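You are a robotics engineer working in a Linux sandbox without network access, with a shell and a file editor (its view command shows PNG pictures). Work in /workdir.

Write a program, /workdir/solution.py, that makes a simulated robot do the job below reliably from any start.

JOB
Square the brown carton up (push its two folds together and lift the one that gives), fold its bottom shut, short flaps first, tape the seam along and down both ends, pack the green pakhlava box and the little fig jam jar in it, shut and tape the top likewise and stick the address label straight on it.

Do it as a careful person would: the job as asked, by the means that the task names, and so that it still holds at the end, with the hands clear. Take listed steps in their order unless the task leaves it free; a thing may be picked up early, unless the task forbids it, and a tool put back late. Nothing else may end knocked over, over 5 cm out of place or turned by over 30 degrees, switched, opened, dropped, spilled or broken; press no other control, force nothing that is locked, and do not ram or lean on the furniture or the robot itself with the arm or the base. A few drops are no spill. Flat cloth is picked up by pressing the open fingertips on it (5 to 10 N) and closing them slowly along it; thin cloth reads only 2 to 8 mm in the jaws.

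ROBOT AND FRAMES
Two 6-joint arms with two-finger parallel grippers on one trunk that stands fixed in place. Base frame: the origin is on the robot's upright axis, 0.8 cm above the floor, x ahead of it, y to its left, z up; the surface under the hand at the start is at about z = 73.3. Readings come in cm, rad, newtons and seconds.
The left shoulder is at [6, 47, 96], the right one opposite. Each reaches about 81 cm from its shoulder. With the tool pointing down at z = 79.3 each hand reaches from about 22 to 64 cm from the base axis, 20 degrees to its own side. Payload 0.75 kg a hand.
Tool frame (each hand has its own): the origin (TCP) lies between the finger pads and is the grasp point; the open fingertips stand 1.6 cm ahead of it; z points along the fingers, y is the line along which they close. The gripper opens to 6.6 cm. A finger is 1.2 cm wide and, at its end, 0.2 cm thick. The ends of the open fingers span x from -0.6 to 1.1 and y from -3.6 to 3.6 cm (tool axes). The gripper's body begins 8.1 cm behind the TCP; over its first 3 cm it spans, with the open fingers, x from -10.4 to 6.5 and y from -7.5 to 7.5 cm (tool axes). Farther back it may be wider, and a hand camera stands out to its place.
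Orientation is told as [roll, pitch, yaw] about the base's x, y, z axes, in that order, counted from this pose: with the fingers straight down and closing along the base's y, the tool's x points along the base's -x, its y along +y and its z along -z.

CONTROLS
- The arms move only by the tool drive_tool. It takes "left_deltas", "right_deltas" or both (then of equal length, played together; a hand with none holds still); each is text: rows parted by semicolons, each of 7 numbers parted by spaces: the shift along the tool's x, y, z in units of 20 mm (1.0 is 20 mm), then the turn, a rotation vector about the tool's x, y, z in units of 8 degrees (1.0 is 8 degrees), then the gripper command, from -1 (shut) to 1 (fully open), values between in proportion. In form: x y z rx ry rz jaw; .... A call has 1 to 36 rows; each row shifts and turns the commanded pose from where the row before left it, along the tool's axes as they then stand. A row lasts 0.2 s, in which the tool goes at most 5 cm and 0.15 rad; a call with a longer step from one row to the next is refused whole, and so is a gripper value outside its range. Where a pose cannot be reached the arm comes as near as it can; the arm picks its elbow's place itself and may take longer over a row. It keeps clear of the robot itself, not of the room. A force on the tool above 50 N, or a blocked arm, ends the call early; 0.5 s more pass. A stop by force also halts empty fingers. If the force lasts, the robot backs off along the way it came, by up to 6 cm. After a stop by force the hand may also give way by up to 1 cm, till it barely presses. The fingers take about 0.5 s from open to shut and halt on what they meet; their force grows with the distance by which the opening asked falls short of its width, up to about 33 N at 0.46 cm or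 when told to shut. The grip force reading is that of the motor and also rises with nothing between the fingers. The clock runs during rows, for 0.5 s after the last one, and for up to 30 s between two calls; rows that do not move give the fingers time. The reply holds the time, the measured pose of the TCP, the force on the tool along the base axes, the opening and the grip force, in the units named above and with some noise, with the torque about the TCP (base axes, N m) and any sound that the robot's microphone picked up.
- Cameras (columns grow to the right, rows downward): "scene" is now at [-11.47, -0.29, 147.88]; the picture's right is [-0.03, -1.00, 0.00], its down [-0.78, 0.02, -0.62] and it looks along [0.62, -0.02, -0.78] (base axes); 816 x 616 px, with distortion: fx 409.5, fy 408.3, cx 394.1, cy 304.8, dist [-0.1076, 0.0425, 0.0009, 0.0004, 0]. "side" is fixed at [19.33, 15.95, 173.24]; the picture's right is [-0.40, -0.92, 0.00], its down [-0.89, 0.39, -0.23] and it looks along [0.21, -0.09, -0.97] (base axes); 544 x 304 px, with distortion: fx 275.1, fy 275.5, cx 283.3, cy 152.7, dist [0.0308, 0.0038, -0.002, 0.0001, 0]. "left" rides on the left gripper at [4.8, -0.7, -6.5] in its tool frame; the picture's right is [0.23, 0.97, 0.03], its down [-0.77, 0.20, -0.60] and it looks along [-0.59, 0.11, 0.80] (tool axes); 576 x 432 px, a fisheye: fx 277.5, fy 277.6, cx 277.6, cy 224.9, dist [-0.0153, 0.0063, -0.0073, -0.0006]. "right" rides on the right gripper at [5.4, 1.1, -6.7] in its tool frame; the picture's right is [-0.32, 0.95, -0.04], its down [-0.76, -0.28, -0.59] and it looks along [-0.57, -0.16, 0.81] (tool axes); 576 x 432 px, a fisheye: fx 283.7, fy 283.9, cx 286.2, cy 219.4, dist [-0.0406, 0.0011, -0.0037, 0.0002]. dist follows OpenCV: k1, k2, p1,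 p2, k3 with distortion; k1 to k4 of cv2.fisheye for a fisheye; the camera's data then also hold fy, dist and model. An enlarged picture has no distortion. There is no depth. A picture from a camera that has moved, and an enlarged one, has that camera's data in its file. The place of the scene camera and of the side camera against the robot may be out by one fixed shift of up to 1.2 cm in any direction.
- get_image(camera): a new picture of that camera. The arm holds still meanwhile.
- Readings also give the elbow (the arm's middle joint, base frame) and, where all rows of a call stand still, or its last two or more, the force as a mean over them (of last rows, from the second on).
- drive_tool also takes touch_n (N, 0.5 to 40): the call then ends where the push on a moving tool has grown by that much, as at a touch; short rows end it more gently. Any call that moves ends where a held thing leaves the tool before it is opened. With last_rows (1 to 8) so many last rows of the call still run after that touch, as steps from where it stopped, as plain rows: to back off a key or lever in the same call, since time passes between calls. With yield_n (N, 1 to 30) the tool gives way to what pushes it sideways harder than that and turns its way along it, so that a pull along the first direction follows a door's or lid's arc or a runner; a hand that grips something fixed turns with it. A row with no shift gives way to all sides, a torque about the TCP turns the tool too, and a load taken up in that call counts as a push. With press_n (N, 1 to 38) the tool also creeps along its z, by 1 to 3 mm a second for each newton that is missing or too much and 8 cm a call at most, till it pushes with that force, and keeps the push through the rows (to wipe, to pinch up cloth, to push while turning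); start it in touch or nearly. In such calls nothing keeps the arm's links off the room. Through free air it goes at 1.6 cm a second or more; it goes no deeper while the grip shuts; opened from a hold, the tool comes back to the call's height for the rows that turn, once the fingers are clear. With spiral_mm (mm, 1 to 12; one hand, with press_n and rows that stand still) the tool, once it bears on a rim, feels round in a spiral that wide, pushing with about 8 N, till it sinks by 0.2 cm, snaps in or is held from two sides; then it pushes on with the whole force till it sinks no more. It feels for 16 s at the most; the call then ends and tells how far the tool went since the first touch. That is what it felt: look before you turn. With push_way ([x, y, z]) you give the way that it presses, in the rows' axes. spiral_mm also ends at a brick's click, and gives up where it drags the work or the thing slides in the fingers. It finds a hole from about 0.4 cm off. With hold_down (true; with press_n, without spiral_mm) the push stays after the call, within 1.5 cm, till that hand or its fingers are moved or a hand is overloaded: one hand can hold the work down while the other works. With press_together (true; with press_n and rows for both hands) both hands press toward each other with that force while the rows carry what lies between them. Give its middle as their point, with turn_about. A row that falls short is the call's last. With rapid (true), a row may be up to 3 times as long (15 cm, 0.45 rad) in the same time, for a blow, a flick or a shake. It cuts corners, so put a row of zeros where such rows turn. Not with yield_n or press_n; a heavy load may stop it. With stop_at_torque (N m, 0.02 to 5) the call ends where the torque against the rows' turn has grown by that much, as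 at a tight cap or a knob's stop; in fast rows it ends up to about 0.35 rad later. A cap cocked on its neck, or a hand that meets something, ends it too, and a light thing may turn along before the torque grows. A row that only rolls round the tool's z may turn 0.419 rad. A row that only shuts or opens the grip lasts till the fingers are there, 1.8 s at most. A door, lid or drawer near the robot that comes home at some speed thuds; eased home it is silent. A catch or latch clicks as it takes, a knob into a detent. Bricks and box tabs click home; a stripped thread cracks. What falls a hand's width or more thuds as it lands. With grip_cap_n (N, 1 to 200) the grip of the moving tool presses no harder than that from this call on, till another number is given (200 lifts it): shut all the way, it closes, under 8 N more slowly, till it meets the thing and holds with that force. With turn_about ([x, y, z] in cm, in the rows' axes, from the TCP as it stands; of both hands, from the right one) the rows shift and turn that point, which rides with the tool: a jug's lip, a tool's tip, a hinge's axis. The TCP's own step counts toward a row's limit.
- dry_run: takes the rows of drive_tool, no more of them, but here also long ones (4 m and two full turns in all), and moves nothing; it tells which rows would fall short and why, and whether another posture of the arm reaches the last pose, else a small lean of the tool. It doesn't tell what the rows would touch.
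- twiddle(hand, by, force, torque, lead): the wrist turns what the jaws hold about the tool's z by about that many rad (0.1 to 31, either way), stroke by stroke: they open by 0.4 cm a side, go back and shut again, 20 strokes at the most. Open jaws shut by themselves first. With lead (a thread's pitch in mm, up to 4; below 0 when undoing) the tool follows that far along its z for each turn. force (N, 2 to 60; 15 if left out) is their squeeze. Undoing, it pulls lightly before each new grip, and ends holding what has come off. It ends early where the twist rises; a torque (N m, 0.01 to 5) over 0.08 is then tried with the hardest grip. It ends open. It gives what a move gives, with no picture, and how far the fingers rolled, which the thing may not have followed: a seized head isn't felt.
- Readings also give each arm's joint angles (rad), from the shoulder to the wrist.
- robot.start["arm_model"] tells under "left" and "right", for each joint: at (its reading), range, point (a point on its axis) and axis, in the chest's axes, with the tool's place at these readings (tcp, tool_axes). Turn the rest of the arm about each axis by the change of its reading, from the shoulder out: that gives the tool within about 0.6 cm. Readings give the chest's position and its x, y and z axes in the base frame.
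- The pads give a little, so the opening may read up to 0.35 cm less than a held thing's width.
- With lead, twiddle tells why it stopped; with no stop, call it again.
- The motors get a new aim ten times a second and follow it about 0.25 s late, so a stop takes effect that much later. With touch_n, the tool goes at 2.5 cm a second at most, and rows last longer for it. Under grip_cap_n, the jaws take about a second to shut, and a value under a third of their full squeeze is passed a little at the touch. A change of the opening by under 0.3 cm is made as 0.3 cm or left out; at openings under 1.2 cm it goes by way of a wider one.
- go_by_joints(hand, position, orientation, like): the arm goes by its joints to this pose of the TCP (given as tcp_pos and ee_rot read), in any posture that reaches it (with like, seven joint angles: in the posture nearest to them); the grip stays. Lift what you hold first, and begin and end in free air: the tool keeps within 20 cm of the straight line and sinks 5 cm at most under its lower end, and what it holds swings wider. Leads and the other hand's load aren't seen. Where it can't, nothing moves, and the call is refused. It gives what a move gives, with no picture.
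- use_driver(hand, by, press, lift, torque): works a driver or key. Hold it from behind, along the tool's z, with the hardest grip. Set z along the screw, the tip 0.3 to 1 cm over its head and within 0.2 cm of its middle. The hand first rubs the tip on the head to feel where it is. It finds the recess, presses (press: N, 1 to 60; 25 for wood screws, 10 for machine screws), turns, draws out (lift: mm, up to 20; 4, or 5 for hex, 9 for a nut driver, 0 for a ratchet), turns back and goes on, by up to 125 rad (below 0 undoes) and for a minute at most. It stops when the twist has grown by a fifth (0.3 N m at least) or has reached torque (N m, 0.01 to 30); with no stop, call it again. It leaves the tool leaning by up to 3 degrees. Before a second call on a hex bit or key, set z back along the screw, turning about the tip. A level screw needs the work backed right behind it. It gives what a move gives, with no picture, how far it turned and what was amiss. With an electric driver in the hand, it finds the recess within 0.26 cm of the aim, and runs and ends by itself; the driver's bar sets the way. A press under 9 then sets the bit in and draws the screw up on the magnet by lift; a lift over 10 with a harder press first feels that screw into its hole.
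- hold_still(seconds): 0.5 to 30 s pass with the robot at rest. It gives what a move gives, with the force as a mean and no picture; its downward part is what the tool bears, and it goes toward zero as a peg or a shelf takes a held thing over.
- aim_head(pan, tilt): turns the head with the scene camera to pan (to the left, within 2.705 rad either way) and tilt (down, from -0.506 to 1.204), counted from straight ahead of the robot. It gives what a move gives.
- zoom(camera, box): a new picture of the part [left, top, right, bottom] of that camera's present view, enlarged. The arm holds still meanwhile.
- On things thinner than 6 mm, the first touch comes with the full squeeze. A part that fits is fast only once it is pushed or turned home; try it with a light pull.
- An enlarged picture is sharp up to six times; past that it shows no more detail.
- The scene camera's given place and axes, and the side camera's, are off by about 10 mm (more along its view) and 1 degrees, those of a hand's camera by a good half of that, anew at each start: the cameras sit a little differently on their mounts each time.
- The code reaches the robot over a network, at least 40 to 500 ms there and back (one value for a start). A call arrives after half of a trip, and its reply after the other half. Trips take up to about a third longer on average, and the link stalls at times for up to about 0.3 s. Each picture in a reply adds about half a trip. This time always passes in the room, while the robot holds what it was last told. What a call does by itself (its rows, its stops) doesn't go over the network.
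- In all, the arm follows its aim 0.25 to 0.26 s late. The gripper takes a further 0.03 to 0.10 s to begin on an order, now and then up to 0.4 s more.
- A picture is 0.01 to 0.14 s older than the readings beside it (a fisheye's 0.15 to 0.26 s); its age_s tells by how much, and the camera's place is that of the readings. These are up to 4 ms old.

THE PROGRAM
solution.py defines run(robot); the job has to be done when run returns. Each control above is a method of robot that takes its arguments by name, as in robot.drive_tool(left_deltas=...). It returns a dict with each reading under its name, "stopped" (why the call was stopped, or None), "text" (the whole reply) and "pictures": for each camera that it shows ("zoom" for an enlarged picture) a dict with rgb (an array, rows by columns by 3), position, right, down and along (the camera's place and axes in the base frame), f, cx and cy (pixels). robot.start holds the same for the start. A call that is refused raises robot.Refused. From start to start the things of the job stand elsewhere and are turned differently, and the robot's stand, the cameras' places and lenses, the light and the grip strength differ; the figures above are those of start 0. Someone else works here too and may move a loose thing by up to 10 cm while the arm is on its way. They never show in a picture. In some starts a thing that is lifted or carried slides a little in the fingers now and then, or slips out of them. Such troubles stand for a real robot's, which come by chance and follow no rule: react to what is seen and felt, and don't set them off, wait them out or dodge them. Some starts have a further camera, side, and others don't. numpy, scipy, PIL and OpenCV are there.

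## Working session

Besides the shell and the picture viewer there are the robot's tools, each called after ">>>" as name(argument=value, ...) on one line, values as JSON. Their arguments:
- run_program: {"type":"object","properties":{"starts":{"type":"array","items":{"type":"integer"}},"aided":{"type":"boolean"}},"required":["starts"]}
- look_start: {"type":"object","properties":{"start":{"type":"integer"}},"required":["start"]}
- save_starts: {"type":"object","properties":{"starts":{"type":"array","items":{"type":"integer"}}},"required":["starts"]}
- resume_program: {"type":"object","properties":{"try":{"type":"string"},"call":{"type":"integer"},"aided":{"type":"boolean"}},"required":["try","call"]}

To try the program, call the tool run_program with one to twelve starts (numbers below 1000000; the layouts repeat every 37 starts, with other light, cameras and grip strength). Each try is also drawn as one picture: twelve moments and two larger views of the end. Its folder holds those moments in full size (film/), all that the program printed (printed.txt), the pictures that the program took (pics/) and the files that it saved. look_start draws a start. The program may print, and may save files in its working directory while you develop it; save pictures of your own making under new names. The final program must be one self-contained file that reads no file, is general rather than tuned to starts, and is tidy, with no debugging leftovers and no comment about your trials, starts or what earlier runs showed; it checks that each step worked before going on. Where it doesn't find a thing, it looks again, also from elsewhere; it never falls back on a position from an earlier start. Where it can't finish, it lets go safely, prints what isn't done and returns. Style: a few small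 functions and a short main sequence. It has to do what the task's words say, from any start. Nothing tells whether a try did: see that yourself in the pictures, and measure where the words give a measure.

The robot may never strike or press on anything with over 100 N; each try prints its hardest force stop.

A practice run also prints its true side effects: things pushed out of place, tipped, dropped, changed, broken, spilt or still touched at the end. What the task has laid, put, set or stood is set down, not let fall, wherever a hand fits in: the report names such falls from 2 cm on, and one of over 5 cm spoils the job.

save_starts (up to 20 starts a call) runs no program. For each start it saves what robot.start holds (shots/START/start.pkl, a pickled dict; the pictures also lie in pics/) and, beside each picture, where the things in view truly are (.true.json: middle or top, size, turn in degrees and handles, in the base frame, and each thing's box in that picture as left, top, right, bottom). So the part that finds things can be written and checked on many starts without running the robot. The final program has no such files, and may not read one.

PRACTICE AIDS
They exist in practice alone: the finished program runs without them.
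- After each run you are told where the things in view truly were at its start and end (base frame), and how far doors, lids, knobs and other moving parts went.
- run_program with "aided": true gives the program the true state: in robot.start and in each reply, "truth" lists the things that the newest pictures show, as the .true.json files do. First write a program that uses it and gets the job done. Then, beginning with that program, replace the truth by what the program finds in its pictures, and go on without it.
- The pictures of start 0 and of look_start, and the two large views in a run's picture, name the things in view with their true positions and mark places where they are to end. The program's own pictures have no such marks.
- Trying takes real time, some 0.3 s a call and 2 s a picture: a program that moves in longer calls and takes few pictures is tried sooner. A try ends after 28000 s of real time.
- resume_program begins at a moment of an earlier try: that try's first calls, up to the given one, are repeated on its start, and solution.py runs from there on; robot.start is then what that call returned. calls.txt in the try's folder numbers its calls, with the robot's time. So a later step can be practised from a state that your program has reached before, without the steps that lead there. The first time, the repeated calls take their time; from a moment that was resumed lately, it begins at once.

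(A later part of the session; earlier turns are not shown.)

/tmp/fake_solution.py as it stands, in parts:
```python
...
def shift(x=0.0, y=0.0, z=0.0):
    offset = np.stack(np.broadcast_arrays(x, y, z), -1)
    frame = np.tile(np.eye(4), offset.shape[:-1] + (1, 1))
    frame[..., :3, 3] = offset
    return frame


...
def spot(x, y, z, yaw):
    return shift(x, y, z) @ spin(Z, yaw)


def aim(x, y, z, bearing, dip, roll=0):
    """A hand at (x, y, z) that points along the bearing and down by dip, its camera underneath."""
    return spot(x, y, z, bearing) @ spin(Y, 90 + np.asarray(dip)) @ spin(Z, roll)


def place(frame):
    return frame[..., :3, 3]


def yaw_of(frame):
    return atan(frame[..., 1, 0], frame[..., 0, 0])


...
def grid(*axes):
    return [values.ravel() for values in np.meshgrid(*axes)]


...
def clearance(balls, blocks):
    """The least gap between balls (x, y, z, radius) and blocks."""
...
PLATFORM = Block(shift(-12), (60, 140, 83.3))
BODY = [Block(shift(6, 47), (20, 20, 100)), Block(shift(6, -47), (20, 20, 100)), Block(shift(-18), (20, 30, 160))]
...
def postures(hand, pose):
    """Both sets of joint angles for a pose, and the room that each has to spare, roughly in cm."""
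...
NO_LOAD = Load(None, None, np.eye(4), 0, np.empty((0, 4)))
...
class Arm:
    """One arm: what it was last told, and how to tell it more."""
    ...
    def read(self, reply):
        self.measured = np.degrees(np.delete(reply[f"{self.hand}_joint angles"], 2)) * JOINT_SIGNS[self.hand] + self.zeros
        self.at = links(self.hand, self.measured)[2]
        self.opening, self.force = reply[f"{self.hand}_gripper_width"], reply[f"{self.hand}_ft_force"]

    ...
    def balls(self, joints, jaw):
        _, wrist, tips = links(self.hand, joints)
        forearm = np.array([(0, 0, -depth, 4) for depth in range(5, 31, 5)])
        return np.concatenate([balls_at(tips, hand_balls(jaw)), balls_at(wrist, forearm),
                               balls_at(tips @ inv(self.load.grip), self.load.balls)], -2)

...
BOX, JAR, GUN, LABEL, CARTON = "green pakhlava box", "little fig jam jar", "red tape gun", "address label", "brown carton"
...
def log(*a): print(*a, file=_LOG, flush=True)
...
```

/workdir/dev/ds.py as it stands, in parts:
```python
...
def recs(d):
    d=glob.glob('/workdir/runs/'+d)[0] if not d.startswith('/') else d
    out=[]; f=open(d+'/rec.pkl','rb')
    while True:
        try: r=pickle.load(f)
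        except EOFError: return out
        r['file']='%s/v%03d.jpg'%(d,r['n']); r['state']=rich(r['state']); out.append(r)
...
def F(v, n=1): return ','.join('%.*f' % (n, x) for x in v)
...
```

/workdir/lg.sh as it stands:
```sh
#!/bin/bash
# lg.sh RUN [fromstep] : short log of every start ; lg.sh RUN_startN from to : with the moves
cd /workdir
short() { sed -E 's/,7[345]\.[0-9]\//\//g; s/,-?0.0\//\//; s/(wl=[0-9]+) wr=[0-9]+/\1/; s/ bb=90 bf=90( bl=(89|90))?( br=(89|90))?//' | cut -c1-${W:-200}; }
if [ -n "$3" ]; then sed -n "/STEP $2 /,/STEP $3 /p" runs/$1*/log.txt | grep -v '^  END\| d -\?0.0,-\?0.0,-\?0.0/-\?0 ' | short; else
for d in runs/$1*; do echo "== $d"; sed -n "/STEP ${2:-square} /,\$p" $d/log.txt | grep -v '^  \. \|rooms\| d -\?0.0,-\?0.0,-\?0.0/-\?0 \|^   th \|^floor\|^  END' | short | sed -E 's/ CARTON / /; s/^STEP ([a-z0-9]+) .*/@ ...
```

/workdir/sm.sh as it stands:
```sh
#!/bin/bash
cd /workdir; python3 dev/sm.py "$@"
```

```bash
cd /workdir; ./sm.sh 128; grep -B2 "RETRY" runs/128_*/log.txt | cut -c10-200; W=150 ./lg.sh 128_start31 room t1 | grep -v "travel\|chord\|touch_down" | head -60
```

```text
== 128_start26 work 38.5,-10.0/-53 pack 33.7,-3.6/-53 edge 23.2,-5.0/3 table 74.18 | q c1.06 b1.57 j1.83 l1.42 g0.89 tape 0.22 err c5.0 b0.4 j0.5 l0.9 g3.8
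   views survey@36 carton s 0.65; survey@39 box s 0.61; room@65 gun s 0.58; room@67 gun s 0.78; t1@115 carton s 0.45; btape@174 gun s 0.82; btape@215 gun s 0.83; btape@224 gun s 0.63; btape@227 gun s 0.79; btape@257 gun s 0.84; t3@281 carton s 0.58; box@326 box s 0.98; box@327 box l 1.61; ttape@419 gun s 0.81; ttape@449 gun s 0.69
   moved btape@224 gun 0.8,-3.8/-0; t2@271 carton -1.0,-5.0/-1; box@324 box 9.8,-6.9/-87
    btape: RETRY it found no way there; nothing moved; no tape at 11; btape: RETRY the tape does not run down both ends; box: RETRY stopped in row 16 (left hand): the held thing left the tool; box: RETRY something slipped out of the fingers; LABEL -0.4,0.8,0.8 0.99; press: DONE 477 t=1233
== 128_start29 work 40.0,-14.0/-56 pack 33.3,-4.1/-56 edge 24.0,-5.0/-4 table 74.06 | q c0.99 b1.19 j1.52 l1.62 g0.89 tape 0.18 err c5.1 b1.2 j0.6 l0.6 g4.0
   views survey@36 carton s 0.44; t1@100 carton s 0.4; btape@212 gun s 0.84; t3@271 carton s 0.7
   moved bnear@156 carton -1.4,-2.4/-12; btape@212 gun 0.2,-4.1/3; t2@261 carton -0.8,-4.7/-1; box@295 box 3.2,5.1/-1; box@297 box 2.1,3.3/0
    bshort: RETRY something jams under the left hand; no tape at 10; btape: RETRY the tape does not cover the seam; LABEL 0.0,0.2,0.1 0.99; press: DONE 452 t=1131
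== 128_start31 work 38.5,-12.0/-56 pack 32.9,-3.7/-56 edge 22.1,-5.0/-1 table 73.77 | q c0.71 b1.69 j1.52 l1.39 g0.91 tape 0.22 err c5.3 b1.0 j0.9 l1.0 g0.4
   views survey@36 carton s 0.55; room@64 gun s 0.63; t1@139 carton s 0.54; btape@198 gun s 0.85; ttape@447 gun s 0.58
   moved square@89 carton 1.5,2.3/-3; t2@242 carton -1.1,-4.6/-2; t3@252 carton 1.0,4.7/1
    square: RETRY stopped in row 14 (left hand): the force on the tool passed its limit at 69 N ; ttape: RETRY a pose was out of reach; ttape: RETRY it found no way there; nothing moved; ttape: RETRY it found no way there; nothing moved; ttape: RETRY it found no way there; nothing moved; LABEL -0.1,0.9,0.1 0.99; press: DONE 479 t=1343
== 128_start33 work 40.0,-14.0/-59 pack 33.8,-3.7/-59 edge 28.3,-5.0/2 table 74.58 | q c0.74 b1.6 j1.02 l1.46 g1.22 tape 0.22 err c5.4 b1.1 j0.8 l0.8 g0.9
   views survey@36 carton s 0.32; t1@98 carton s 0.58
   moved t2@205 carton -1.2,-4.5/-2; t3@215 carton 1.4,4.9/0; jar@254 jar 5.1,-2.0/0; jar@256 jar 3.8,-1.4/0
    LABEL 0.4,0.2,-0.3 0.99; press: DONE 396 t=1056
start26/log.txt-  . 184 travel:404 l e=-0.0,-0.0,0.1 r0 F=0,-2,5 w6.6 r e=0.0,0.3,0.3 r1 F=1,3,-4 w2.2
start26/log.txt-  . 184 settle:426 r e=0.0,0.3,0.3 r1 F=1,3,-4 w2.2
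start26/log.txt:RETRY it found no way there; nothing moved

start26/log.txt-  TAPE -11 0.26 21,16,19 True
start26/log.txt-  TAPE 11 -0.12 -23,-35,-61 False
start26/log.txt:RETRY the tape does not run down both ends

start26/log.txt-  309 SEE carton s q1.69 34.3,-3.3,74.2/-54 d 0.1,-0.0,0.0/0 v 90 err 0.1,-0.2/0.2 bf=90 bl=89 tb=-16 tf=-19 wl=90 wr=90
start26/log.txt-  . 310 travel:404 l e=0.0,0.0,0.0 r0 F=0,-2,0 w3.5 stopped in row 16 (left hand): the held thing left the tool; the commanded pose is now the measured one
start26/log.txt:RETRY stopped in row 16 (left hand): the held thing left the tool; the commanded pose is now the measured one

start26/log.txt-  313 SEE carton s q1.69 34.3,-3.3,74.2/-54 d -0.0,-0.0,0.0/0 v 90 err 0.1,-0.2/0.3 bb=90 bf=90 bl=89 br=89 tb=-16 tf=-19 wl=90 wr=90
start26/log.txt-  . 314 travel:404 l e=0.1,-0.3,1.3 r1 F=1,-3,4 w0.0
start26/log.txt:RETRY something slipped out of the fingers

start29/log.txt-  . 112 insist:382 l e=0.2,-0.7,2.0 r3 F=3,-7,14 w3.5 r e=-0.2,0.8,1.3 r3 F=-3,-1,14 w3.3
start29/log.txt-  . 113 insist:382 l e=0.8,-0.8,3.2 r5 F=7,-14,15 w3.5 r e=-0.8,1.9,2.2 r5 F=-4,2,20 w3.5
start29/log.txt:RETRY something jams under the left hand

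start29/log.txt-  TAPE -10 0.22 5,-11,-51 True
start29/log.txt-  TAPE 10 -0.02 -1,-1,-1 False
start29/log.txt:RETRY the tape does not cover the seam

start31/log.txt-  92 SEE carton s q1.73 42.1,-3.5,73.8/-58 d 0.0,-0.0,0.0/0 v 1 err -0.6,-0.0/0.6 
start31/log.txt-  . 93 turn_flat_carton:1175 l e=0.0,0.0,0.0 r0 F=2,-2,-1 w0.0 stopped in row 14 (left hand): the force on the tool passed its limit at 69 N (the readings are from after the s
start31/log.txt:RETRY stopped in row 14 (left hand): the force on the tool passed its limit at 69 N (the readings are from after the stop); the commanded pose is now the measured one

start31/log.txt-  . 400 roll:1507 l e=0.0,0.0,0.0 r0 F=-5,5,22 w5.3 r e=0.0,0.0,0.0 r0 F=-5,-9,5 w2.2 right hand out of reach, approached as far as the arm can: row 14 (row 14: the arm would 
start31/log.txt-    roller -12.1,0.1,-3.6 q 92,53,72,84,-73,-124
start31/log.txt:RETRY a pose was out of reach

start31/log.txt-  . 432 travel:404 r e=0.0,0.0,0.0 r0 F=3,0,-4 w2.2 right hand out of reach, approached as far as the arm can: row 7 (row 7: joint 6 at its end (1 is at the shoulder); short b
start31/log.txt-  . 432 settle:426 r e=0.5,1.4,-2.8 r7 F=3,0,-4 w2.2 right hand out of reach, approached as far as the arm can: row 7 (row 7: joint 6 at its end (1 is at the shoulder); short 
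start31/log.txt:RETRY it found no way there; nothing moved

start31/log.txt-  . 435 travel:404 r e=0.0,0.0,0.0 r0 F=2,1,-1 w2.2 right hand out of reach, approached as far as the arm can: row 5 (row 5: joint 6 at its end (1 is at the shoulder); short b
start31/log.txt-  . 435 settle:426 r e=-1.0,2.3,1.9 r13 F=2,1,-1 w2.2 right hand out of reach, approached as far as the arm can: row 5 (row 5: joint 6 at its end (1 is at the shoulder); short
start31/log.txt:RETRY it found no way there; nothing moved

start31/log.txt-  . 438 travel:404 r e=0.0,0.0,0.0 r0 F=1,0,-1 w2.2 right hand out of reach, approached as far as the arm can: row 10 (row 10: the arm can't take that pose from this posture; 
start31/log.txt-  . 438 settle:426 r e=-0.3,2.1,3.4 r14 F=1,0,-1 w2.2 right hand out of reach, approached as far as the arm can: row 10 (row 10: the arm can't take that pose from this posture
start31/log.txt:RETRY it found no way there; nothing moved
STEP room 61 t=110
  rooms move_gun_aside 10 2.3,16.0,0.8,9.5
  64 SEE gun s q0.63 47.3,-37.8/-44 d 0.2,-0.5/-2 v 100,100 err -0.4,-0.6/-1.6 
  66 SEE gun s q1.16 47.7,-37.3/-41 d 0.1,0.1/-0 v 100,100 err -0.0,-0.1/0.7 
  . 68 grip_gun:1393 r e=0.1,0.2,0.1 r0 F=-7,-2,3 w5.6
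  . 69 grip:433 r e=0.2,0.2,0.1 r0 F=-6,-0,4 w2.2
  . 72 set_down:1470 r e=0.2,-0.1,0.2 r0 F=1,0,2 w2.2
  . 73 grip:433 r e=0.2,-0.1,0.1 r0 F=-1,0,1 w5.0
  . 74 rise:1071 r e=-0.1,-0.0,-0.3 r0 F=-1,-1,-6 w5.0
  75 SEE gun s q0.99 47.4,-47.4/-30 d -0.1,-0.2/0 v 100,100 err -0.2,-0.0/1.1 
STEP square 75 t=168
  rooms turn_flat_carton 161 1.5,0.3,15.2,1.0,0.0
  . 80 turn_flat_carton:1175 r e=-0.1,-0.1,-0.1 r0 F=4,6,-3 w0.0
  82 SEE carton s q1.77 44.2,-7.1/-16 d -0.3,0.4/4 v -0 err -0.6,0.1/-0.3 
  rooms turn_flat_carton 174 4.6,0.7,10.2,0.1,0.7
  . 86 turn_flat_carton:1175 r e=-0.0,-0.1,-0.1 r0 F=4,3,-5 w0.0
  . 87 turn_flat_carton:1175 r e=-0.1,0.1,-0.1 r0 F=-0,1,-6 w0.0
  89 SEE carton s q1.71 42.0,-3.5/-59 d 1.5,2.3/-3 v 1 err -0.7,-0.1/0.4 
  rooms turn_flat_carton 100 1.7,3.1,15.1,1.5,-0.2
  90 SEE carton s q1.73 42.2,-3.4/-59 d -0.0,0.2/-0 v 1 err -0.6,-0.0/0.4 
  . 93 turn_flat_carton:1175 l e=0.0,0.0,0.0 r0 F=2,-2,-1 w0.0 stopped in row 14 (left hand): the force on the tool passed its limit at 69 N (the read
RETRY stopped in row 14 (left hand): the force on the tool passed its limit at 69 N (the readings are from after the stop); the commanded pose is now 
  . 94 rise:1071 l e=0.2,-0.2,0.2 r1 F=6,-6,-5 w0.0
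  . 95 rise:1071 r e=0.1,-0.1,0.6 r1 F=1,1,-5 w0.0
  96 SEE carton s q1.72 42.0,-3.5/-59 d -0.0,-0.1/-0 v 1 err -0.7,-0.1/0.3 
  rooms draw_nearer 95 3.4,3.7,5.0,7.4,5.0,8.8,0.3,11.7,3.6,7.9
  97 SEE carton s q1.74 42.2,-3.4/-59 d 0.0,0.1/0 v 0 err -0.6,-0.0/0.5 
  . 99 settle:426 l e=-0.1,0.3,-0.3 r0 F=-2,3,2 w0.0
  . 100 settle:428 l e=-0.1,0.2,-0.3 r1 F=-3,4,2 w0.0
  . 101 settle:426 r e=-0.2,0.1,-0.3 r1 F=2,1,2 w3.5
  . 102 settle:428 r e=-0.2,0.1,-0.3 r1 F=-10,-5,-0 w3.5
  rooms open_carton 7 2.6,1.8,5.2,6.3
  . 115 open_carton:1228 r e=-0.0,-0.2,-0.2 r0 F=15,5,-6 w3.5
  . 116 open_to:1216 l e=0.1,0.0,0.1 r0 F=-5,8,0 w0.0 r e=-0.4,0.0,-0.3 r1 F=3,-7,-3 w3.7
  . 117 open_to:1216 l e=0.4,-0.2,0.2 r1 F=-12,16,1 w0.0 r e=-0.5,-0.3,-0.3 r1 F=4,-14,-4 w3.8
  . 118 open_to:1216 l e=0.5,-0.2,0.2 r1 F=-11,16,1 w0.0 r e=-0.3,-0.3,-0.4 r1 F=20,-8,-6 w3.8
  . 119 open_to:1216 l e=0.5,-0.3,0.3 r1 F=-9,13,-2 w0.0 r e=-0.2,-0.2,-0.0 r1 F=6,-13,-0 w3.8
  . 120 open_to:1216 l e=0.1,-0.1,0.2 r0 F=1,1,-4 w0.0 r e=0.1,-0.1,-0.0 r1 F=9,2,-3 w3.6
  . 121 open_to:1216 l e=0.2,0.0,-0.0 r0 F=1,0,-1 w3.0 r e=0.0,-0.1,-0.4 r1 F=7,2,12 w3.4
  . 122 open_to:1216 l e=0.2,0.0,0.0 r0 F=2,0,2 w3.0 r e=0.0,-0.0,-0.4 r1 F=8,3,12 w3.4
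  . 123 bend_past_square:1252 l e=-0.3,0.3,0.1 r1 F=-3,4,21 w3.0
  . 124 bend_past_square:1254 r e=-0.1,-0.1,-0.2 r0 F=3,0,9 w5.0
  . 125 bend_past_square:1255 l e=0.0,-0.1,-0.2 r1 F=6,-7,-3 w3.0 r e=-0.4,0.4,-0.3 r0 F=2,2,17 w5.0
  . 126 bend_past_square:1256 r e=0.5,-0.5,-0.2 r1 F=-8,-9,9 w5.0
  . 127 bend_past_square:1257
  . 128 bend_past_square:1258 r e=0.2,-0.1,-0.0 r0 F=-3,-2,-3 w5.0
  . 129 rise:1071 r e=0.1,-0.1,-0.4 r0 F=-1,0,-4 w5.0
  130 SEE carton s q1.49 42.6,-3.3/-59 d 0.5,0.4/-1 v 93 err -0.4,0.1/-0.5 wl=92
STEP t1 130 t=357
```

```bash
cd /workdir && W=330 ./lg.sh 128_start31 ttape label | sed -n '/ 398 /,$p' | grep -v "SEE\|gun: grip\|TAPE" | sed -E 's/approached as far as the arm can//' | awk 'NR<10 || / 4(29|3[0-9]|4[0-9]) /' | head -40; W=250 ./lg.sh 128_start26 btape t2 | sed -n '1,/RETRY/p' | tail -8; python3 - <<'E'
import sys; sys.path.insert(0,'dev')
from ds import *
print(np.array(grid(range(0, 360, 90), (-0.8, -0.5, 0.5, 0.8), range(10, 61, 10), (65, 85)))[:,[161,174,100]].T)
L={}
for d in sorted(glob.glob('/workdir/runs/1[0-9][0-9]_start*')):
    n=int(d.split('start')[1].split('_')[0])%37
    if n in L or not os.path.exists(d+'/at_survey.pkl'): continue
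    R=recs(d); t=[r['truth']['carton leaflet'] for r in R if 'carton leaflet' in r['truth']]; c=[r['result'][1] for r in R if r['kind']==CARTON and r['result'][0]>.9]
    if t and c: L[n]=(t[0],c[0])
for n,(t,c) in sorted(L.items()): print(n,'%.0f,%.0f/%.0f (c%.0f)'%(*(t['centre'][:2]-place(c)[:2]),t['yaw'],yaw_of(c)),end=' | ')
E
```

```text
  . 177 travel:404 r e=-0.0,-0.0,0.0 r1 F=8,2,-10 w2.2
  . 179 travel:404 l e=-0.0,-0.0,0.1 r0 F=-0,-1,4 w6.6 r e=0.1,0.3,0.3 r2 F=3,1,-4 w2.2
  gun: grip -3.2,-1.8,1.0 dip 73 true 0.2,0.0,-0.4
  . 182 travel:404 l e=-0.0,-0.0,0.1 r0 F=0,-2,5 w6.6 r e=0.2,0.1,0.2 r1 F=3,1,-5 w2.2
  gun: grip -3.6,-1.8,1.3 dip 73 true -0.3,0.0,-0.2
  . 184 travel:404 l e=-0.0,-0.0,0.1 r0 F=0,-2,5 w6.6 r e=0.0,0.3,0.3 r1 F=1,3,-4 w2.2
  . 184 settle:426 r e=0.0,0.3,0.3 r1 F=1,3,-4 w2.2
RETRY it found no way there; nothing moved
[[ 90.    0.8  30.   85. ]
 [180.    0.8  40.   65. ]
 [  0.    0.5  30.   65. ]]
0 33,9/-91 (c-81) | 1 31,7/-88 (c-57) | 2 33,11/-87 (c-75) | 3 35,10/-89 (c-73) | 4 34,8/-88 (c-79) | 5 39,7/-79 (c-66) | 6 37,10/-87 (c-79) | 7 40,12/-91 (c-82) | 8 33,9/-82 (c-88) | 9 38,7/-92 (c-105) | 10 39,9/-77 (c-69) | 11 40,5/-103 (c-103) | 12 35,7/-89 (c-102) | 13 35,7/-78 (c-81) | 14 34,18/-85 (c-85) | 15 33,16/-94 (c-79) | 16 35,5/-96 (c-86) | 17 34,5/-91 (c-88) | 18 38,15/-86 (c-93) | 19 41,9/-87 (c-77) | 20 35,3/-101 (c-73) | 21 37,7/-87 (c-106) | 22 42,5/-74 (c-83) | 23 44,2/-98 (c-86) | 24 36,2/-104 (c-86) | 25 34,2/-104 (c-98) | 26 29,14/-99 (c-65) | 29 39,1/-86 (c-115) | 31 31,12/-78 (c9) | 
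```

```bash
cd /workdir && W=400 ./lg.sh 128_start31 ttape label | grep -v "SEE\|TAPE" | sed -E 's/approached as far as the arm can//' | awk '/ (39[89]|40[0-3]|42[7-9]|43[0-9]|44[0-4]) |RETRY|gun: grip/ || /roller -1[12]/ || /roller -?0\./' | head -48; python3 - <<'E'
import sys; sys.path.insert(0,'dev')
from ds import *
c=spot(42.1,-3.5,73.8,-58)
for x in (-21.4,-19.4,-18): print(postures(LEFT,aim(*place(c@shift(x,6.4,.3)),-40,65))[0][0])
E
```

```text
  gun: grip -3.2,-1.8,1.0 dip 74 true -0.4,0.3,-0.5
  gun: grip -3.0,-1.8,1.2 dip 74 true -0.1,0.2,-0.2
  . 399 roll:1507 l e=0.2,0.4,-0.4 r2 F=-4,5,20 w5.3 r e=0.4,-0.5,-0.1 r2 F=-3,18,-10 w2.2 heard: rip, rip
    roller -12.3,0.3,-1.4 q 92,51,72,85,-73,-126
  . 400 roll:1507 l e=0.0,0.0,0.0 r0 F=-5,5,22 w5.3 r e=0.0,0.0,0.0 r0 F=-5,-9,5 w2.2 right hand out of reach, : row 14 (row 14: the arm would meet the robot's body; short by 0.3 cm and 0.0 rad) heard: rip
    roller -12.1,0.1,-3.6 q 92,53,72,84,-73,-124
RETRY a pose was out of reach
  . 401 grip:433 l e=-0.0,0.1,-0.3 r1 F=0,1,-2 w6.6
  . 402 rise:1071 l e=-0.6,-0.3,0.0 r2 F=9,-7,-4 w6.6
  . 403 rise:1071 r e=-0.3,0.5,0.0 r1 F=-1,14,-10 w2.2
  gun: grip -3.0,-1.8,1.2 dip 75 true 0.1,0.1,-0.1
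  gun: grip -3.1,-1.8,1.3 dip 74 true -0.1,0.0,-0.1
    roller -11.3,0.7,-1.2 q 91,51,72,85,-73,-127
  . 427 roll:1507 l e=0.4,0.4,-0.4 r2 F=-3,6,21 w5.3 r e=0.9,-0.8,0.3 r2 F=-5,1,3 w2.2 heard: rip
    roller -11.2,0.5,-3.4 q 91,53,72,84,-73,-124
  . 428 roll:1507 l e=0.4,0.4,-0.4 r2 F=-2,4,20 w5.3 r e=0.4,-0.6,0.2 r2 F=-2,14,-9 w2.2 heard: rip, rip
    roller -11.2,0.5,-3.5 q 87,36,90,84,-63,-101
  . 429 roll:1507 l e=0.4,0.4,-0.4 r2 F=-1,3,20 w5.3 r e=0.4,-0.6,0.4 r2 F=-2,16,-7 w2.2 heard: snap
    roller -11.0,0.5,-3.3 q 85,30,96,82,-60,-94
  . 430 roll:1507 l e=0.4,0.3,-0.3 r2 F=-6,8,21 w5.3 r e=-0.1,-0.0,0.0 r1 F=4,10,-4 w2.2
    roller 0.0,0.5,7.9 q 63,-3,115,84,-33,-92
  . 431 lay_tape:1539 l e=-0.1,0.2,0.0 r0 F=8,-6,-4 w5.0
  . 432 travel:404 r e=0.0,0.0,0.0 r0 F=3,0,-4 w2.2 right hand out of reach, : row 7 (row 7: joint 6 at its end (1 is at the shoulder); short by 1.3 cm and 0.052 rad)
  . 432 settle:426 r e=0.5,1.4,-2.8 r7 F=3,0,-4 w2.2 right hand out of reach, : row 7 (row 7: joint 6 at its end (1 is at the shoulder); short by 1.3 cm and 0.052 rad)
RETRY it found no way there; nothing moved
  . 433 rise:1071 l e=-0.1,-0.1,-0.1 r0 F=1,-0,-5 w5.0
  . 434 rise:1071 r e=-0.0,0.9,0.5 r6 F=-2,-7,-9 w2.2
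  . 435 travel:404 r e=0.0,0.0,0.0 r0 F=2,1,-1 w2.2 right hand out of reach, : row 5 (row 5: joint 6 at its end (1 is at the shoulder); short by 0.7 cm and 0.052 rad)
  . 435 settle:426 r e=-1.0,2.3,1.9 r13 F=2,1,-1 w2.2 right hand out of reach, : row 5 (row 5: joint 6 at its end (1 is at the shoulder); short by 0.7 cm and 0.052 rad)
RETRY it found no way there; nothing moved
  . 436 rise:1071 l e=0.2,0.1,-0.1 r0 F=1,-1,-5 w5.0
  . 437 rise:1071 r e=-1.2,1.1,2.3 r13 F=1,1,-8 w2.2
  . 438 travel:404 r e=0.0,0.0,0.0 r0 F=1,0,-1 w2.2 right hand out of reach, : row 10 (row 10: the arm can't take that pose from this posture; short by 0.7 cm and 0.035 rad)
  . 438 settle:426 r e=-0.3,2.1,3.4 r14 F=1,0,-1 w2.2 right hand out of reach, : row 10 (row 10: the arm can't take that pose from this posture; short by 0.7 cm and 0.035 rad)
RETRY it found no way there; nothing moved
  . 439 rise:1071 l e=-0.1,-0.0,0.0 r0 F=1,-1,-5 w5.0
  . 440 rise:1071 r e=0.0,0.0,0.0 r0 F=-2,-1,-3 w2.2 right hand out of reach, : row 1 (row 1: the arm can't take that pose from this posture; short by 3.5 cm and 0.14 rad)
  . 441 travel:404 r e=0.3,-1.2,-0.0 r2 F=-8,-4,-4 w2.2
  . 442 settle:426 r e=-0.2,-0.1,-0.4 r1 F=0,1,-1 w2.2
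  . 443 settle:428 r e=-0.1,-0.2,-0.3 r1 F=-7,-4,-4 w2.2
  . 444 set_down:1470 r e=-0.3,-0.2,-0.0 r1 F=-3,-1,3 w2.2
[-44.82  26.68 124.88  30.09   4.06 -34.4 ]
[-45.57  28.63 120.42  21.26   6.49 -26.18]
[-46.04  30.05 117.22  18.04   8.26 -23.35]
```

```bash
cd /workdir && grep -c "no way there" runs/1[0-9][0-9]*/log.txt | grep -v ":0"; echo; grep "out of reach, app" runs/1{08,1[0-9],2[0-9]}*/log.txt | sed -E 's/ [lr] e=.*hand out of reach, approached as far as the arm can//; s/log.txt: +\.//; s/runs.//' | cut -c1-170; echo; grep -E " (40[4-9]|41[0-9]) (settle|travel)" runs/128_start31/log.txt | cut -c1-120; grep CAL runs/128_start{26,31}/log.txt; grep -E "^  \. (18[5-9]|19[0-9]|20[0-3]) |roller" runs/128_start26/log.txt | head -24 | cut -c1-130
```

```text
runs/114_start59/log.txt:1
runs/128_start26/log.txt:1
runs/128_start31/log.txt:3

108_start74/ 261 travel:395: row 8 (row 8: the arm can't take that pose from this posture; short by 2.3 cm and 0.087 rad)
108_start85/ 248 travel:395: row 7 (row 7: the arm can't take that pose from this posture; short by 0.4 cm and 0.017 rad)
108_start92/ 224 travel:395: row 15 (row 15: the arm can't take that pose from this posture; short by 1.0 cm and 0.035 rad)
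110_start21/ 407 slide_to:1365: row 8 (row 8: the arm would meet the robot's body; short by 0.6 cm and 0.0 rad)
110_start21/ 419 slide_to:1365: row 8 (row 8: the arm would meet the robot's body; short by 0.5 cm and 0.0 rad)
110_start21/ 431 slide_to:1365: row 8 (row 8: the arm would meet the robot's body; short by 0.5 cm and 0.0 rad)
110_start21/ 443 slide_to:1365: row 9 (row 9: the arm would meet the robot's body; short by 0.5 cm and 0.0 rad)
110_start21/ 455 slide_to:1365: row 8 (row 8: the arm would meet the robot's body; short by 0.5 cm and 0.0 rad)
114_start52/ 115 travel:396: row 15 (row 15: the arm can't take that pose from this posture; short by 0.7 cm and 0.052 rad)
114_start52/ 329 travel:396: row 13 (row 13: the arm can't take that pose from this posture; short by 0.8 cm and 0.052 rad)
114_start54/ 34 travel:396: row 17 (row 17: the arm can't take that pose from this posture; short by 0.3 cm and 0.017 rad)
114_start56/ 280 slide_to:1430: row 28 (row 28: the arm can't take that pose from this posture; short by 0.4 cm and 0.017 rad)
114_start56/ 397 travel:396: row 14 (row 14: the arm can't take that pose from this posture; short by 2.2 cm and 0.105 rad)
114_start59/ 378 travel:396: row 5 (row 5: the arm can't take that pose from this posture; short by 1.5 cm and 0.052 rad)
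114_start59/ 378 settle:418: row 5 (row 5: the arm can't take that pose from this posture; short by 1.5 cm and 0.052 rad)
114_start59/ 380 rise:1009: row 1 (row 1: the arm can't take that pose from this posture; short by 2.4 cm and 0.07 rad)
114_start61/ 98 travel:396: row 15 (row 15: the arm can't take that pose from this posture; short by 0.7 cm and 0.052 rad)
114_start61/ 373 travel:396: row 13 (row 13: the arm can't take that pose from this posture; short by 1.9 cm and 0.087 rad)
114_start76/ 222 travel:396: row 8 (row 8: the arm can't take that pose from this posture; short by 3.0 cm and 0.07 rad)
114_start76/ 469 travel:396: row 4 (row 4: the arm can't take that pose from this posture; short by 0.2 cm and 0.07 rad)
116_start76/ 385 travel:396: row 21 (row 21: the arm can't take that pose from this posture; short by 1.6 cm and 0.105 rad)
118_start114/ 422 travel:396: row 7 (row 7: the arm can't take that pose from this posture; short by 0.9 cm and 0.07 rad)
118_start116/ 219 travel:396: row 7 (row 7: the arm can't take that pose from this posture; short by 0.4 cm and 0.017 rad)
118_start119/ 221 travel:396: row 8 (row 8: the arm can't take that pose from this posture; short by 1.3 cm and 0.035 rad)
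118_start123/ 223 travel:396: row 8 (row 8: the arm can't take that pose from this posture; short by 3.2 cm and 0.07 rad)
118_start124/ 354 travel:396: row 23 (row 23: the arm can't take that pose from this posture; short by 1.0 cm and 0.07 rad)
118_start21/ 290 travel:396: row 15 (row 15: the arm can't take that pose from this posture; short by 1.5 cm and 0.052 rad)
118_start85/ 234 travel:396: row 8 (row 8: the arm can't take that pose from this posture; short by 3.6 cm and 0.07 rad)
118_start85/ 339 travel:396: row 13 (row 13: the arm can't take that pose from this posture; short by 0.3 cm and 0.017 rad)
118_start95/ 118 travel:396: row 15 (row 15: the arm can't take that pose from this posture; short by 0.6 cm and 0.035 rad)
118_start95/ 277 travel:396: row 10 (row 10: the arm can't take that pose from this posture; short by 2.2 cm and 0.07 rad)
118_start95/ 392 travel:396: row 6 (row 6: the arm can't take that pose from this posture; short by 2.0 cm and 0.122 rad)
122_start150/ 34 travel:396: row 18 (row 18: the arm can't take that pose from this posture; short by 1.6 cm and 0.087 rad)
122_start152/ 249 travel:396: row 15 (row 15: the arm can't take that pose from this posture; short by 1.0 cm and 0.035 rad)
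122_start154/ 406 travel:396: row 14 (row 14: the arm can't take that pose from this posture; short by 2.2 cm and 0.087 rad)
122_start166/ 228 travel:396: row 8 (row 8: the arm can't take that pose from this posture; short by 1.9 cm and 0.052 rad)
122_start166/ 287 slide_to:1436: row 28 (row 28: the arm can't take that pose from this posture; short by 0.3 cm and 0.017 rad)
123_start124/ 247 travel:398: row 7 (row 7: the arm can't take that pose from this posture; short by 1.0 cm and 0.017 rad)
123_start150/ 34 travel:398: row 18 (row 18: the arm can't take that pose from this posture; short by 1.7 cm and 0.087 rad)
123_start150/ 367 travel:398: row 26 (row 26: the arm can't take that pose from this posture; short by 0.5 cm and 0.052 rad)
123_start156/ 108 travel:398: row 15 (row 15: the arm can't take that pose from this posture; short by 0.8 cm and 0.052 rad)
123_start156/ 324 travel:398: row 22 (row 22: the arm can't take that pose from this posture; short by 0.3 cm and 0.052 rad)
123_start160/ 250 travel:398: row 8 (row 8: the arm can't take that pose from this posture; short by 3.6 cm and 0.087 rad)
125_start156/ 331 travel:404: row 11 (row 11: the arm can't take that pose from this posture; short by 2.0 cm and 0.105 rad)
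125_start167/ 277 travel:404: row 8 (row 8: the arm can't take that pose from this posture; short by 1.7 cm and 0.035 rad)
125_start83/ 407 travel:404: row 14 (row 14: the arm can't take that pose from this posture; short by 0.9 cm and 0.035 rad)
125_start85/ 212 travel:404: row 29 (row 29: the arm can't take that pose from this posture; short by 0.9 cm and 0.07 rad)
125_start89/ 237 travel:404: row 8 (row 8: the arm can't take that pose from this posture; short by 3.5 cm and 0.087 rad)
128_start31/ 329 travel:404: row 6 (row 6: the arm can't take that pose from this posture; short by 0.7 cm and 0.035 rad)
128_start31/ 379 travel:404: row 17 (row 17: the arm can't take that pose from this posture; short by 0.7 cm and 0.035 rad)
128_start31/ 400 roll:1507: row 14 (row 14: the arm would meet the robot's body; short by 0.3 cm and 0.0 rad) heard: rip
128_start31/ 432 travel:404: row 7 (row 7: joint 6 at its end (1 is at the shoulder); short by 1.3 cm and 0.052 rad)
128_start31/ 432 settle:426: row 7 (row 7: joint 6 at its end (1 is at the shoulder); short by 1.3 cm and 0.052 rad)
128_start31/ 435 travel:404: row 5 (row 5: joint 6 at its end (1 is at the shoulder); short by 0.7 cm and 0.052 rad)
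128_start31/ 435 settle:426: row 5 (row 5: joint 6 at its end (1 is at the shoulder); short by 0.7 cm and 0.052 rad)
128_start31/ 438 travel:404: row 10 (row 10: the arm can't take that pose from this posture; short by 0.7 cm and 0.035 rad)
128_start31/ 438 settle:426: row 10 (row 10: the arm can't take that pose from this posture; short by 0.7 cm and 0.035 rad)
128_start31/ 440 rise:1071: row 1 (row 1: the arm can't take that pose from this posture; short by 3.5 cm and 0.14 rad)

  . 405 travel:404 r e=0.6,1.4,-0.2 r1 F=10,7,-7 w2.2 heard: snap
  . 406 travel:404 r e=0.6,1.2,0.2 r1 F=9,6,-8 w2.2
  . 407 travel:404 l e=-0.8,-0.1,0.2 r2 F=-2,7,2 w6.6
  . 408 settle:426 r e=-0.1,0.0,-1.8 r3 F=7,3,-5 w2.2
  . 409 settle:428 r e=-0.1,-0.2,-0.5 r1 F=8,4,-7 w2.2
  . 410 settle:426 l e=-0.4,0.3,-0.9 r1 F=-5,8,0 w6.6
  . 411 settle:428 l e=-0.2,-0.1,-0.2 r0 F=-3,6,1 w6.6
  . 414 travel:404 l e=-0.2,-0.1,0.1 r0 F=-4,8,-0 w6.6 r e=-0.1,-0.2,-0.1 r1 F=0,1,1 w2.2
  . 416 travel:404 l e=-0.2,-0.1,0.2 r0 F=-4,9,0 w6.6 r e=-0.2,-0.3,-0.6 r1 F=-0,-1,-10 w2.2
runs/128_start26/log.txt:CAL cam 0.41,0.59,-1.35,0.24,0.43,0.14 -0.26,0.00,-0.06,-0.23,-0.01,0.45 0.35,-0.05,0.14,-0.96,0.09,-1.38
runs/128_start31/log.txt:CAL cam 0.25,0.73,0.05,-0.45,0.13,-0.31 -0.53,0.16,-0.19,0.94,1.10,3.43 1.47,0.31,-0.00,-3.44,0.61,1.58
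  . 185 rise:1071 l e=0.0,0.0,0.0 r0 F=1,1,-5 w6.6
  . 186 rise:1071 r e=-0.5,-0.0,3.0 r4 F=2,1,-8 w2.2
  . 188 travel:404 l e=-0.1,0.0,-0.1 r0 F=-1,3,0 w6.6 r e=-0.3,0.2,2.8 r3 F=1,-1,-1 w2.2
  . 189 settle:426 r e=-0.2,0.3,-0.8 r1 F=0,0,-1 w2.2
  . 190 settle:428 r e=-0.1,0.0,-0.9 r1 F=-2,-1,-2 w2.2
  . 193 travel:404 l e=-0.1,0.1,-0.2 r0 F=-1,4,0 w6.6 r e=-0.1,0.0,-0.9 r1 F=-5,-3,-2 w2.2
  . 195 travel:404 l e=-0.1,0.1,-0.2 r0 F=-2,4,-1 w6.6 r e=-0.1,0.1,-0.7 r1 F=1,-1,-1 w2.2
  . 196 lay_tape:1520 l e=-0.2,0.6,-0.2 r2 F=-3,1,28 w6.4
  . 197 roll:1507 l e=-0.2,0.7,-0.3 r2 F=-5,5,28 w6.4 r e=-0.2,0.2,-0.2 r1 F=11,1,-7 w2.2
    roller 12.1,-0.0,-4.2 q 24,-3,122,-56,-18,52
  . 198 roll:1507 l e=-0.2,0.6,-0.3 r2 F=-6,7,26 w6.4 r e=-0.5,1.1,0.1 r3 F=6,-4,-9 w2.3 heard: rip, rip
    roller 10.3,0.3,-0.9 q 25,-6,118,-72,-16,71
  . 199 roll:1507 l e=-0.2,0.6,-0.3 r2 F=-3,3,25 w6.4 r e=-0.8,1.1,-0.6 r5 F=5,2,3 w2.2 heard: rip, rip, rip
    roller 7.4,-0.2,1.0 q 34,-9,116,-98,-5,98
  . 200 roll:1507 l e=-0.2,0.6,-0.3 r2 F=-3,2,27 w6.4 r e=-0.3,0.6,-0.2 r2 F=-2,-6,1 w2.2 heard: rip, rip
    roller 2.3,0.0,1.1 q 55,-7,114,-87,19,79
  . 201 lay_tape:1527 l e=-0.1,0.7,-0.6 r1 F=-10,15,20 w5.2
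  . 203 roll:1507 l e=-0.0,0.6,-0.7 r1 F=-11,15,19 w5.2 r e=-0.7,0.5,-0.7 r5 F=1,-10,2 w2.3 heard: rip, rip, rip
    roller -9.7,-0.0,-0.6 q 89,25,87,-89,61,57
    roller -12.2,0.7,-1.6 q 93,45,67,-91,71,41
    roller -11.9,0.5,-3.8 q 93,46,69,-93,72,45
    roller -11.5,0.3,-4.1 q 88,29,84,-88,62,63
    roller -11.4,0.2,-3.9 q 86,24,89,-88,58,69
    roller -0.6,0.2,7.1 q 64,-5,100,-67,33,53
```

```bash
cd /workdir && cat > /tmp/v.py <<'E'
import sys,re; sys.path.insert(0,'dev')
from ds import *
out=[]
for d in sorted(glob.glob('/workdir/runs/1[12][0-9]_start*')):
    if not os.path.exists(d+'/log.txt'): continue
    t=open(d+'/log.txt').read()
    if 'STEP ttape' not in t or 'CAL' not in t: continue
    z=np.array(re.search(r'CAL cam \S+ \S+ (\S+)',t).group(1).split(','),float); w=re.findall(r'work (\S+)',t)[-1]
    u=t.split('STEP ttape')[1]; Q=np.array([x.split(',') for x in re.findall(r'roller -1\S+ q (\S+)',u)],float)
    if not len(Q): continue
    a=Arm.__new__(Arm); a.hand=RIGHT; a.load=NO_LOAD
    B=a.balls(Q-z,2.2); c=clearance(B[:,:,None],[PLATFORM,*BODY[:1]]); i,j=np.unravel_index(c.argmin(),c.shape)
    out.append((c.min(),j,F(B[i,j]),d.split('/')[-1],w,re.findall(r'dip (\d+)',u)[-1]))
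out.sort(); print(len(out))
for o in out[:12]: print('%.1f'%o[0],*o[1:])
E
python3 /tmp/v.py; grep "rooms choose_spots" runs/128_start31/log.txt | tail -1;  grep "rooms choose_spots" runs/128_start26/log.txt | tail -1
```

```text
57
-0.2 19 14.3,11.6,84.4,1.3 128_start26 38.5,-10.0,74.2/-53 72
-0.1 19 15.4,11.0,84.5,1.3 114_start54 40.0,-12.0,73.9/-56 72
-0.1 19 16.4,9.6,84.5,1.3 128_start33 40.0,-14.0,74.6/-59 75
0.0 19 16.3,6.6,84.6,1.3 114_start62 41.5,-14.0,74.5/-56 65
0.1 19 18.0,11.8,84.7,1.3 114_start56 43.0,-14.0,73.1/-59 56
0.1 13 19.0,9.7,84.2,1.3 114_start81 43.0,-14.0,73.1/-59 70
0.2 13 19.2,7.9,84.2,1.3 122_start154 43.0,-14.0,73.1/-59 71
0.2 19 15.5,9.2,84.8,1.3 128_start31 38.5,-12.0,73.8/-56 74
0.3 19 18.4,9.5,84.9,1.3 122_start155 43.0,-14.0,73.1/-59 74
0.4 19 17.1,6.7,85.0,1.3 123_start134 40.0,-14.0,74.4/-56 73
0.4 19 19.4,9.1,84.3,1.3 125_start89 43.0,-14.0,73.1/-59 73
0.5 19 17.5,9.7,85.1,1.3 118_start112 43.0,-14.0,73.7/-59 73
  rooms choose_spots 3229 9.5,7.8,6.3,5.6,2.6,6.1,8.9,8.0,2.4,-0.0,3.3,3.9,2.2,3.1,2.0,3.7,3.5
  rooms choose_spots 3740 8.1,7.6,7.9,3.7,2.3,5.8,10.4,6.1,2.5,0.4,2.0,3.0,2.9,3.3,2.5,4.3,3.2
```

```bash
cd /workdir && cat >> /tmp/v.py <<'E'
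print()
out=[]
for d in sorted(glob.glob('/workdir/runs/1[12][0-9]_start*')):
    if not os.path.exists(d+'/log.txt'): continue
    t=open(d+'/log.txt').read()
    if 'STEP ttape' not in t or 'CAL' not in t: continue
    z=np.array(re.search(r'CAL cam \S+ \S+ (\S+)',t).group(1).split(','),float)
    u=t.split('STEP ttape')[1]; Q=np.array([x.split(',') for x in re.findall(r'roller -1\S+ q (\S+)',u)],float)
    if not len(Q): continue
    a=Arm.__new__(Arm); a.hand=RIGHT; a.load=NO_LOAD
    B=a.balls(Q-z,2.2); c=clearance(B[:,:,None],[PLATFORM]); i=c[:,19].argmin(); c=c.min(0)
    out.append((c[22:25].min(),c[8:20].min(),F(c[20:28]),F(B[i,19,:3]),F(B[i,24,:3]),F(Q[i],0),d.split('/')[-1]))
out.sort()
for o in out[:10]: print('%.1f %.1f'%o[:2],*o[2:])
E
python3 /tmp/v.py | tail -10
```

```text
3.6 0.8 5.4,6.4,3.6,3.7,3.9,6.3,9.4,12.5 20.5,8.8,83.0 10.8,4.2,90.6 86,54,74,81,-70,-121 125_start83
4.0 0.9 5.1,6.6,4.0,4.0,4.2,6.4,9.1,11.8 20.4,9.7,83.4 10.2,6.3,90.9 86,57,66,86,-73,-128 118_start85
4.0 0.1 5.1,6.2,4.2,4.1,4.0,6.5,9.5,12.5 19.4,8.0,83.7 8.9,4.6,90.7 86,54,73,85,-72,-125 114_start81
4.2 0.2 5.4,6.3,4.2,4.3,4.3,7.0,10.3,13.6 19.7,6.2,83.7 9.6,2.3,91.0 87,50,81,81,-71,-119 122_start154
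4.3 1.0 5.9,6.5,4.4,4.3,4.3,6.4,9.1,11.8 20.4,9.9,83.9 10.0,6.4,91.0 85,57,66,86,-73,-129 118_start21
4.5 0.8 5.4,7.3,4.5,4.5,4.6,7.0,10.0,13.0 20.0,8.7,84.0 10.1,4.3,91.3 86,53,74,81,-70,-122 125_start85
4.6 0.7 5.4,7.4,4.7,4.6,4.6,6.9,9.9,12.8 19.7,8.9,84.2 9.4,5.0,91.3 86,54,72,83,-72,-124 122_start152
4.6 0.5 5.2,7.1,4.6,4.7,4.8,7.0,9.7,12.4 19.7,9.7,84.0 9.5,6.2,91.5 87,56,67,85,-72,-128 122_start148
4.8 0.4 5.3,7.7,4.8,4.8,5.0,7.3,10.3,13.2 19.4,9.1,84.3 9.6,4.7,91.7 87,53,73,81,-69,-123 125_start89
4.8 0.3 5.5,7.6,5.3,5.1,4.8,7.1,10.0,12.9 18.4,9.5,84.9 7.9,5.2,91.5 87,54,71,83,-71,-124 122_start155
```

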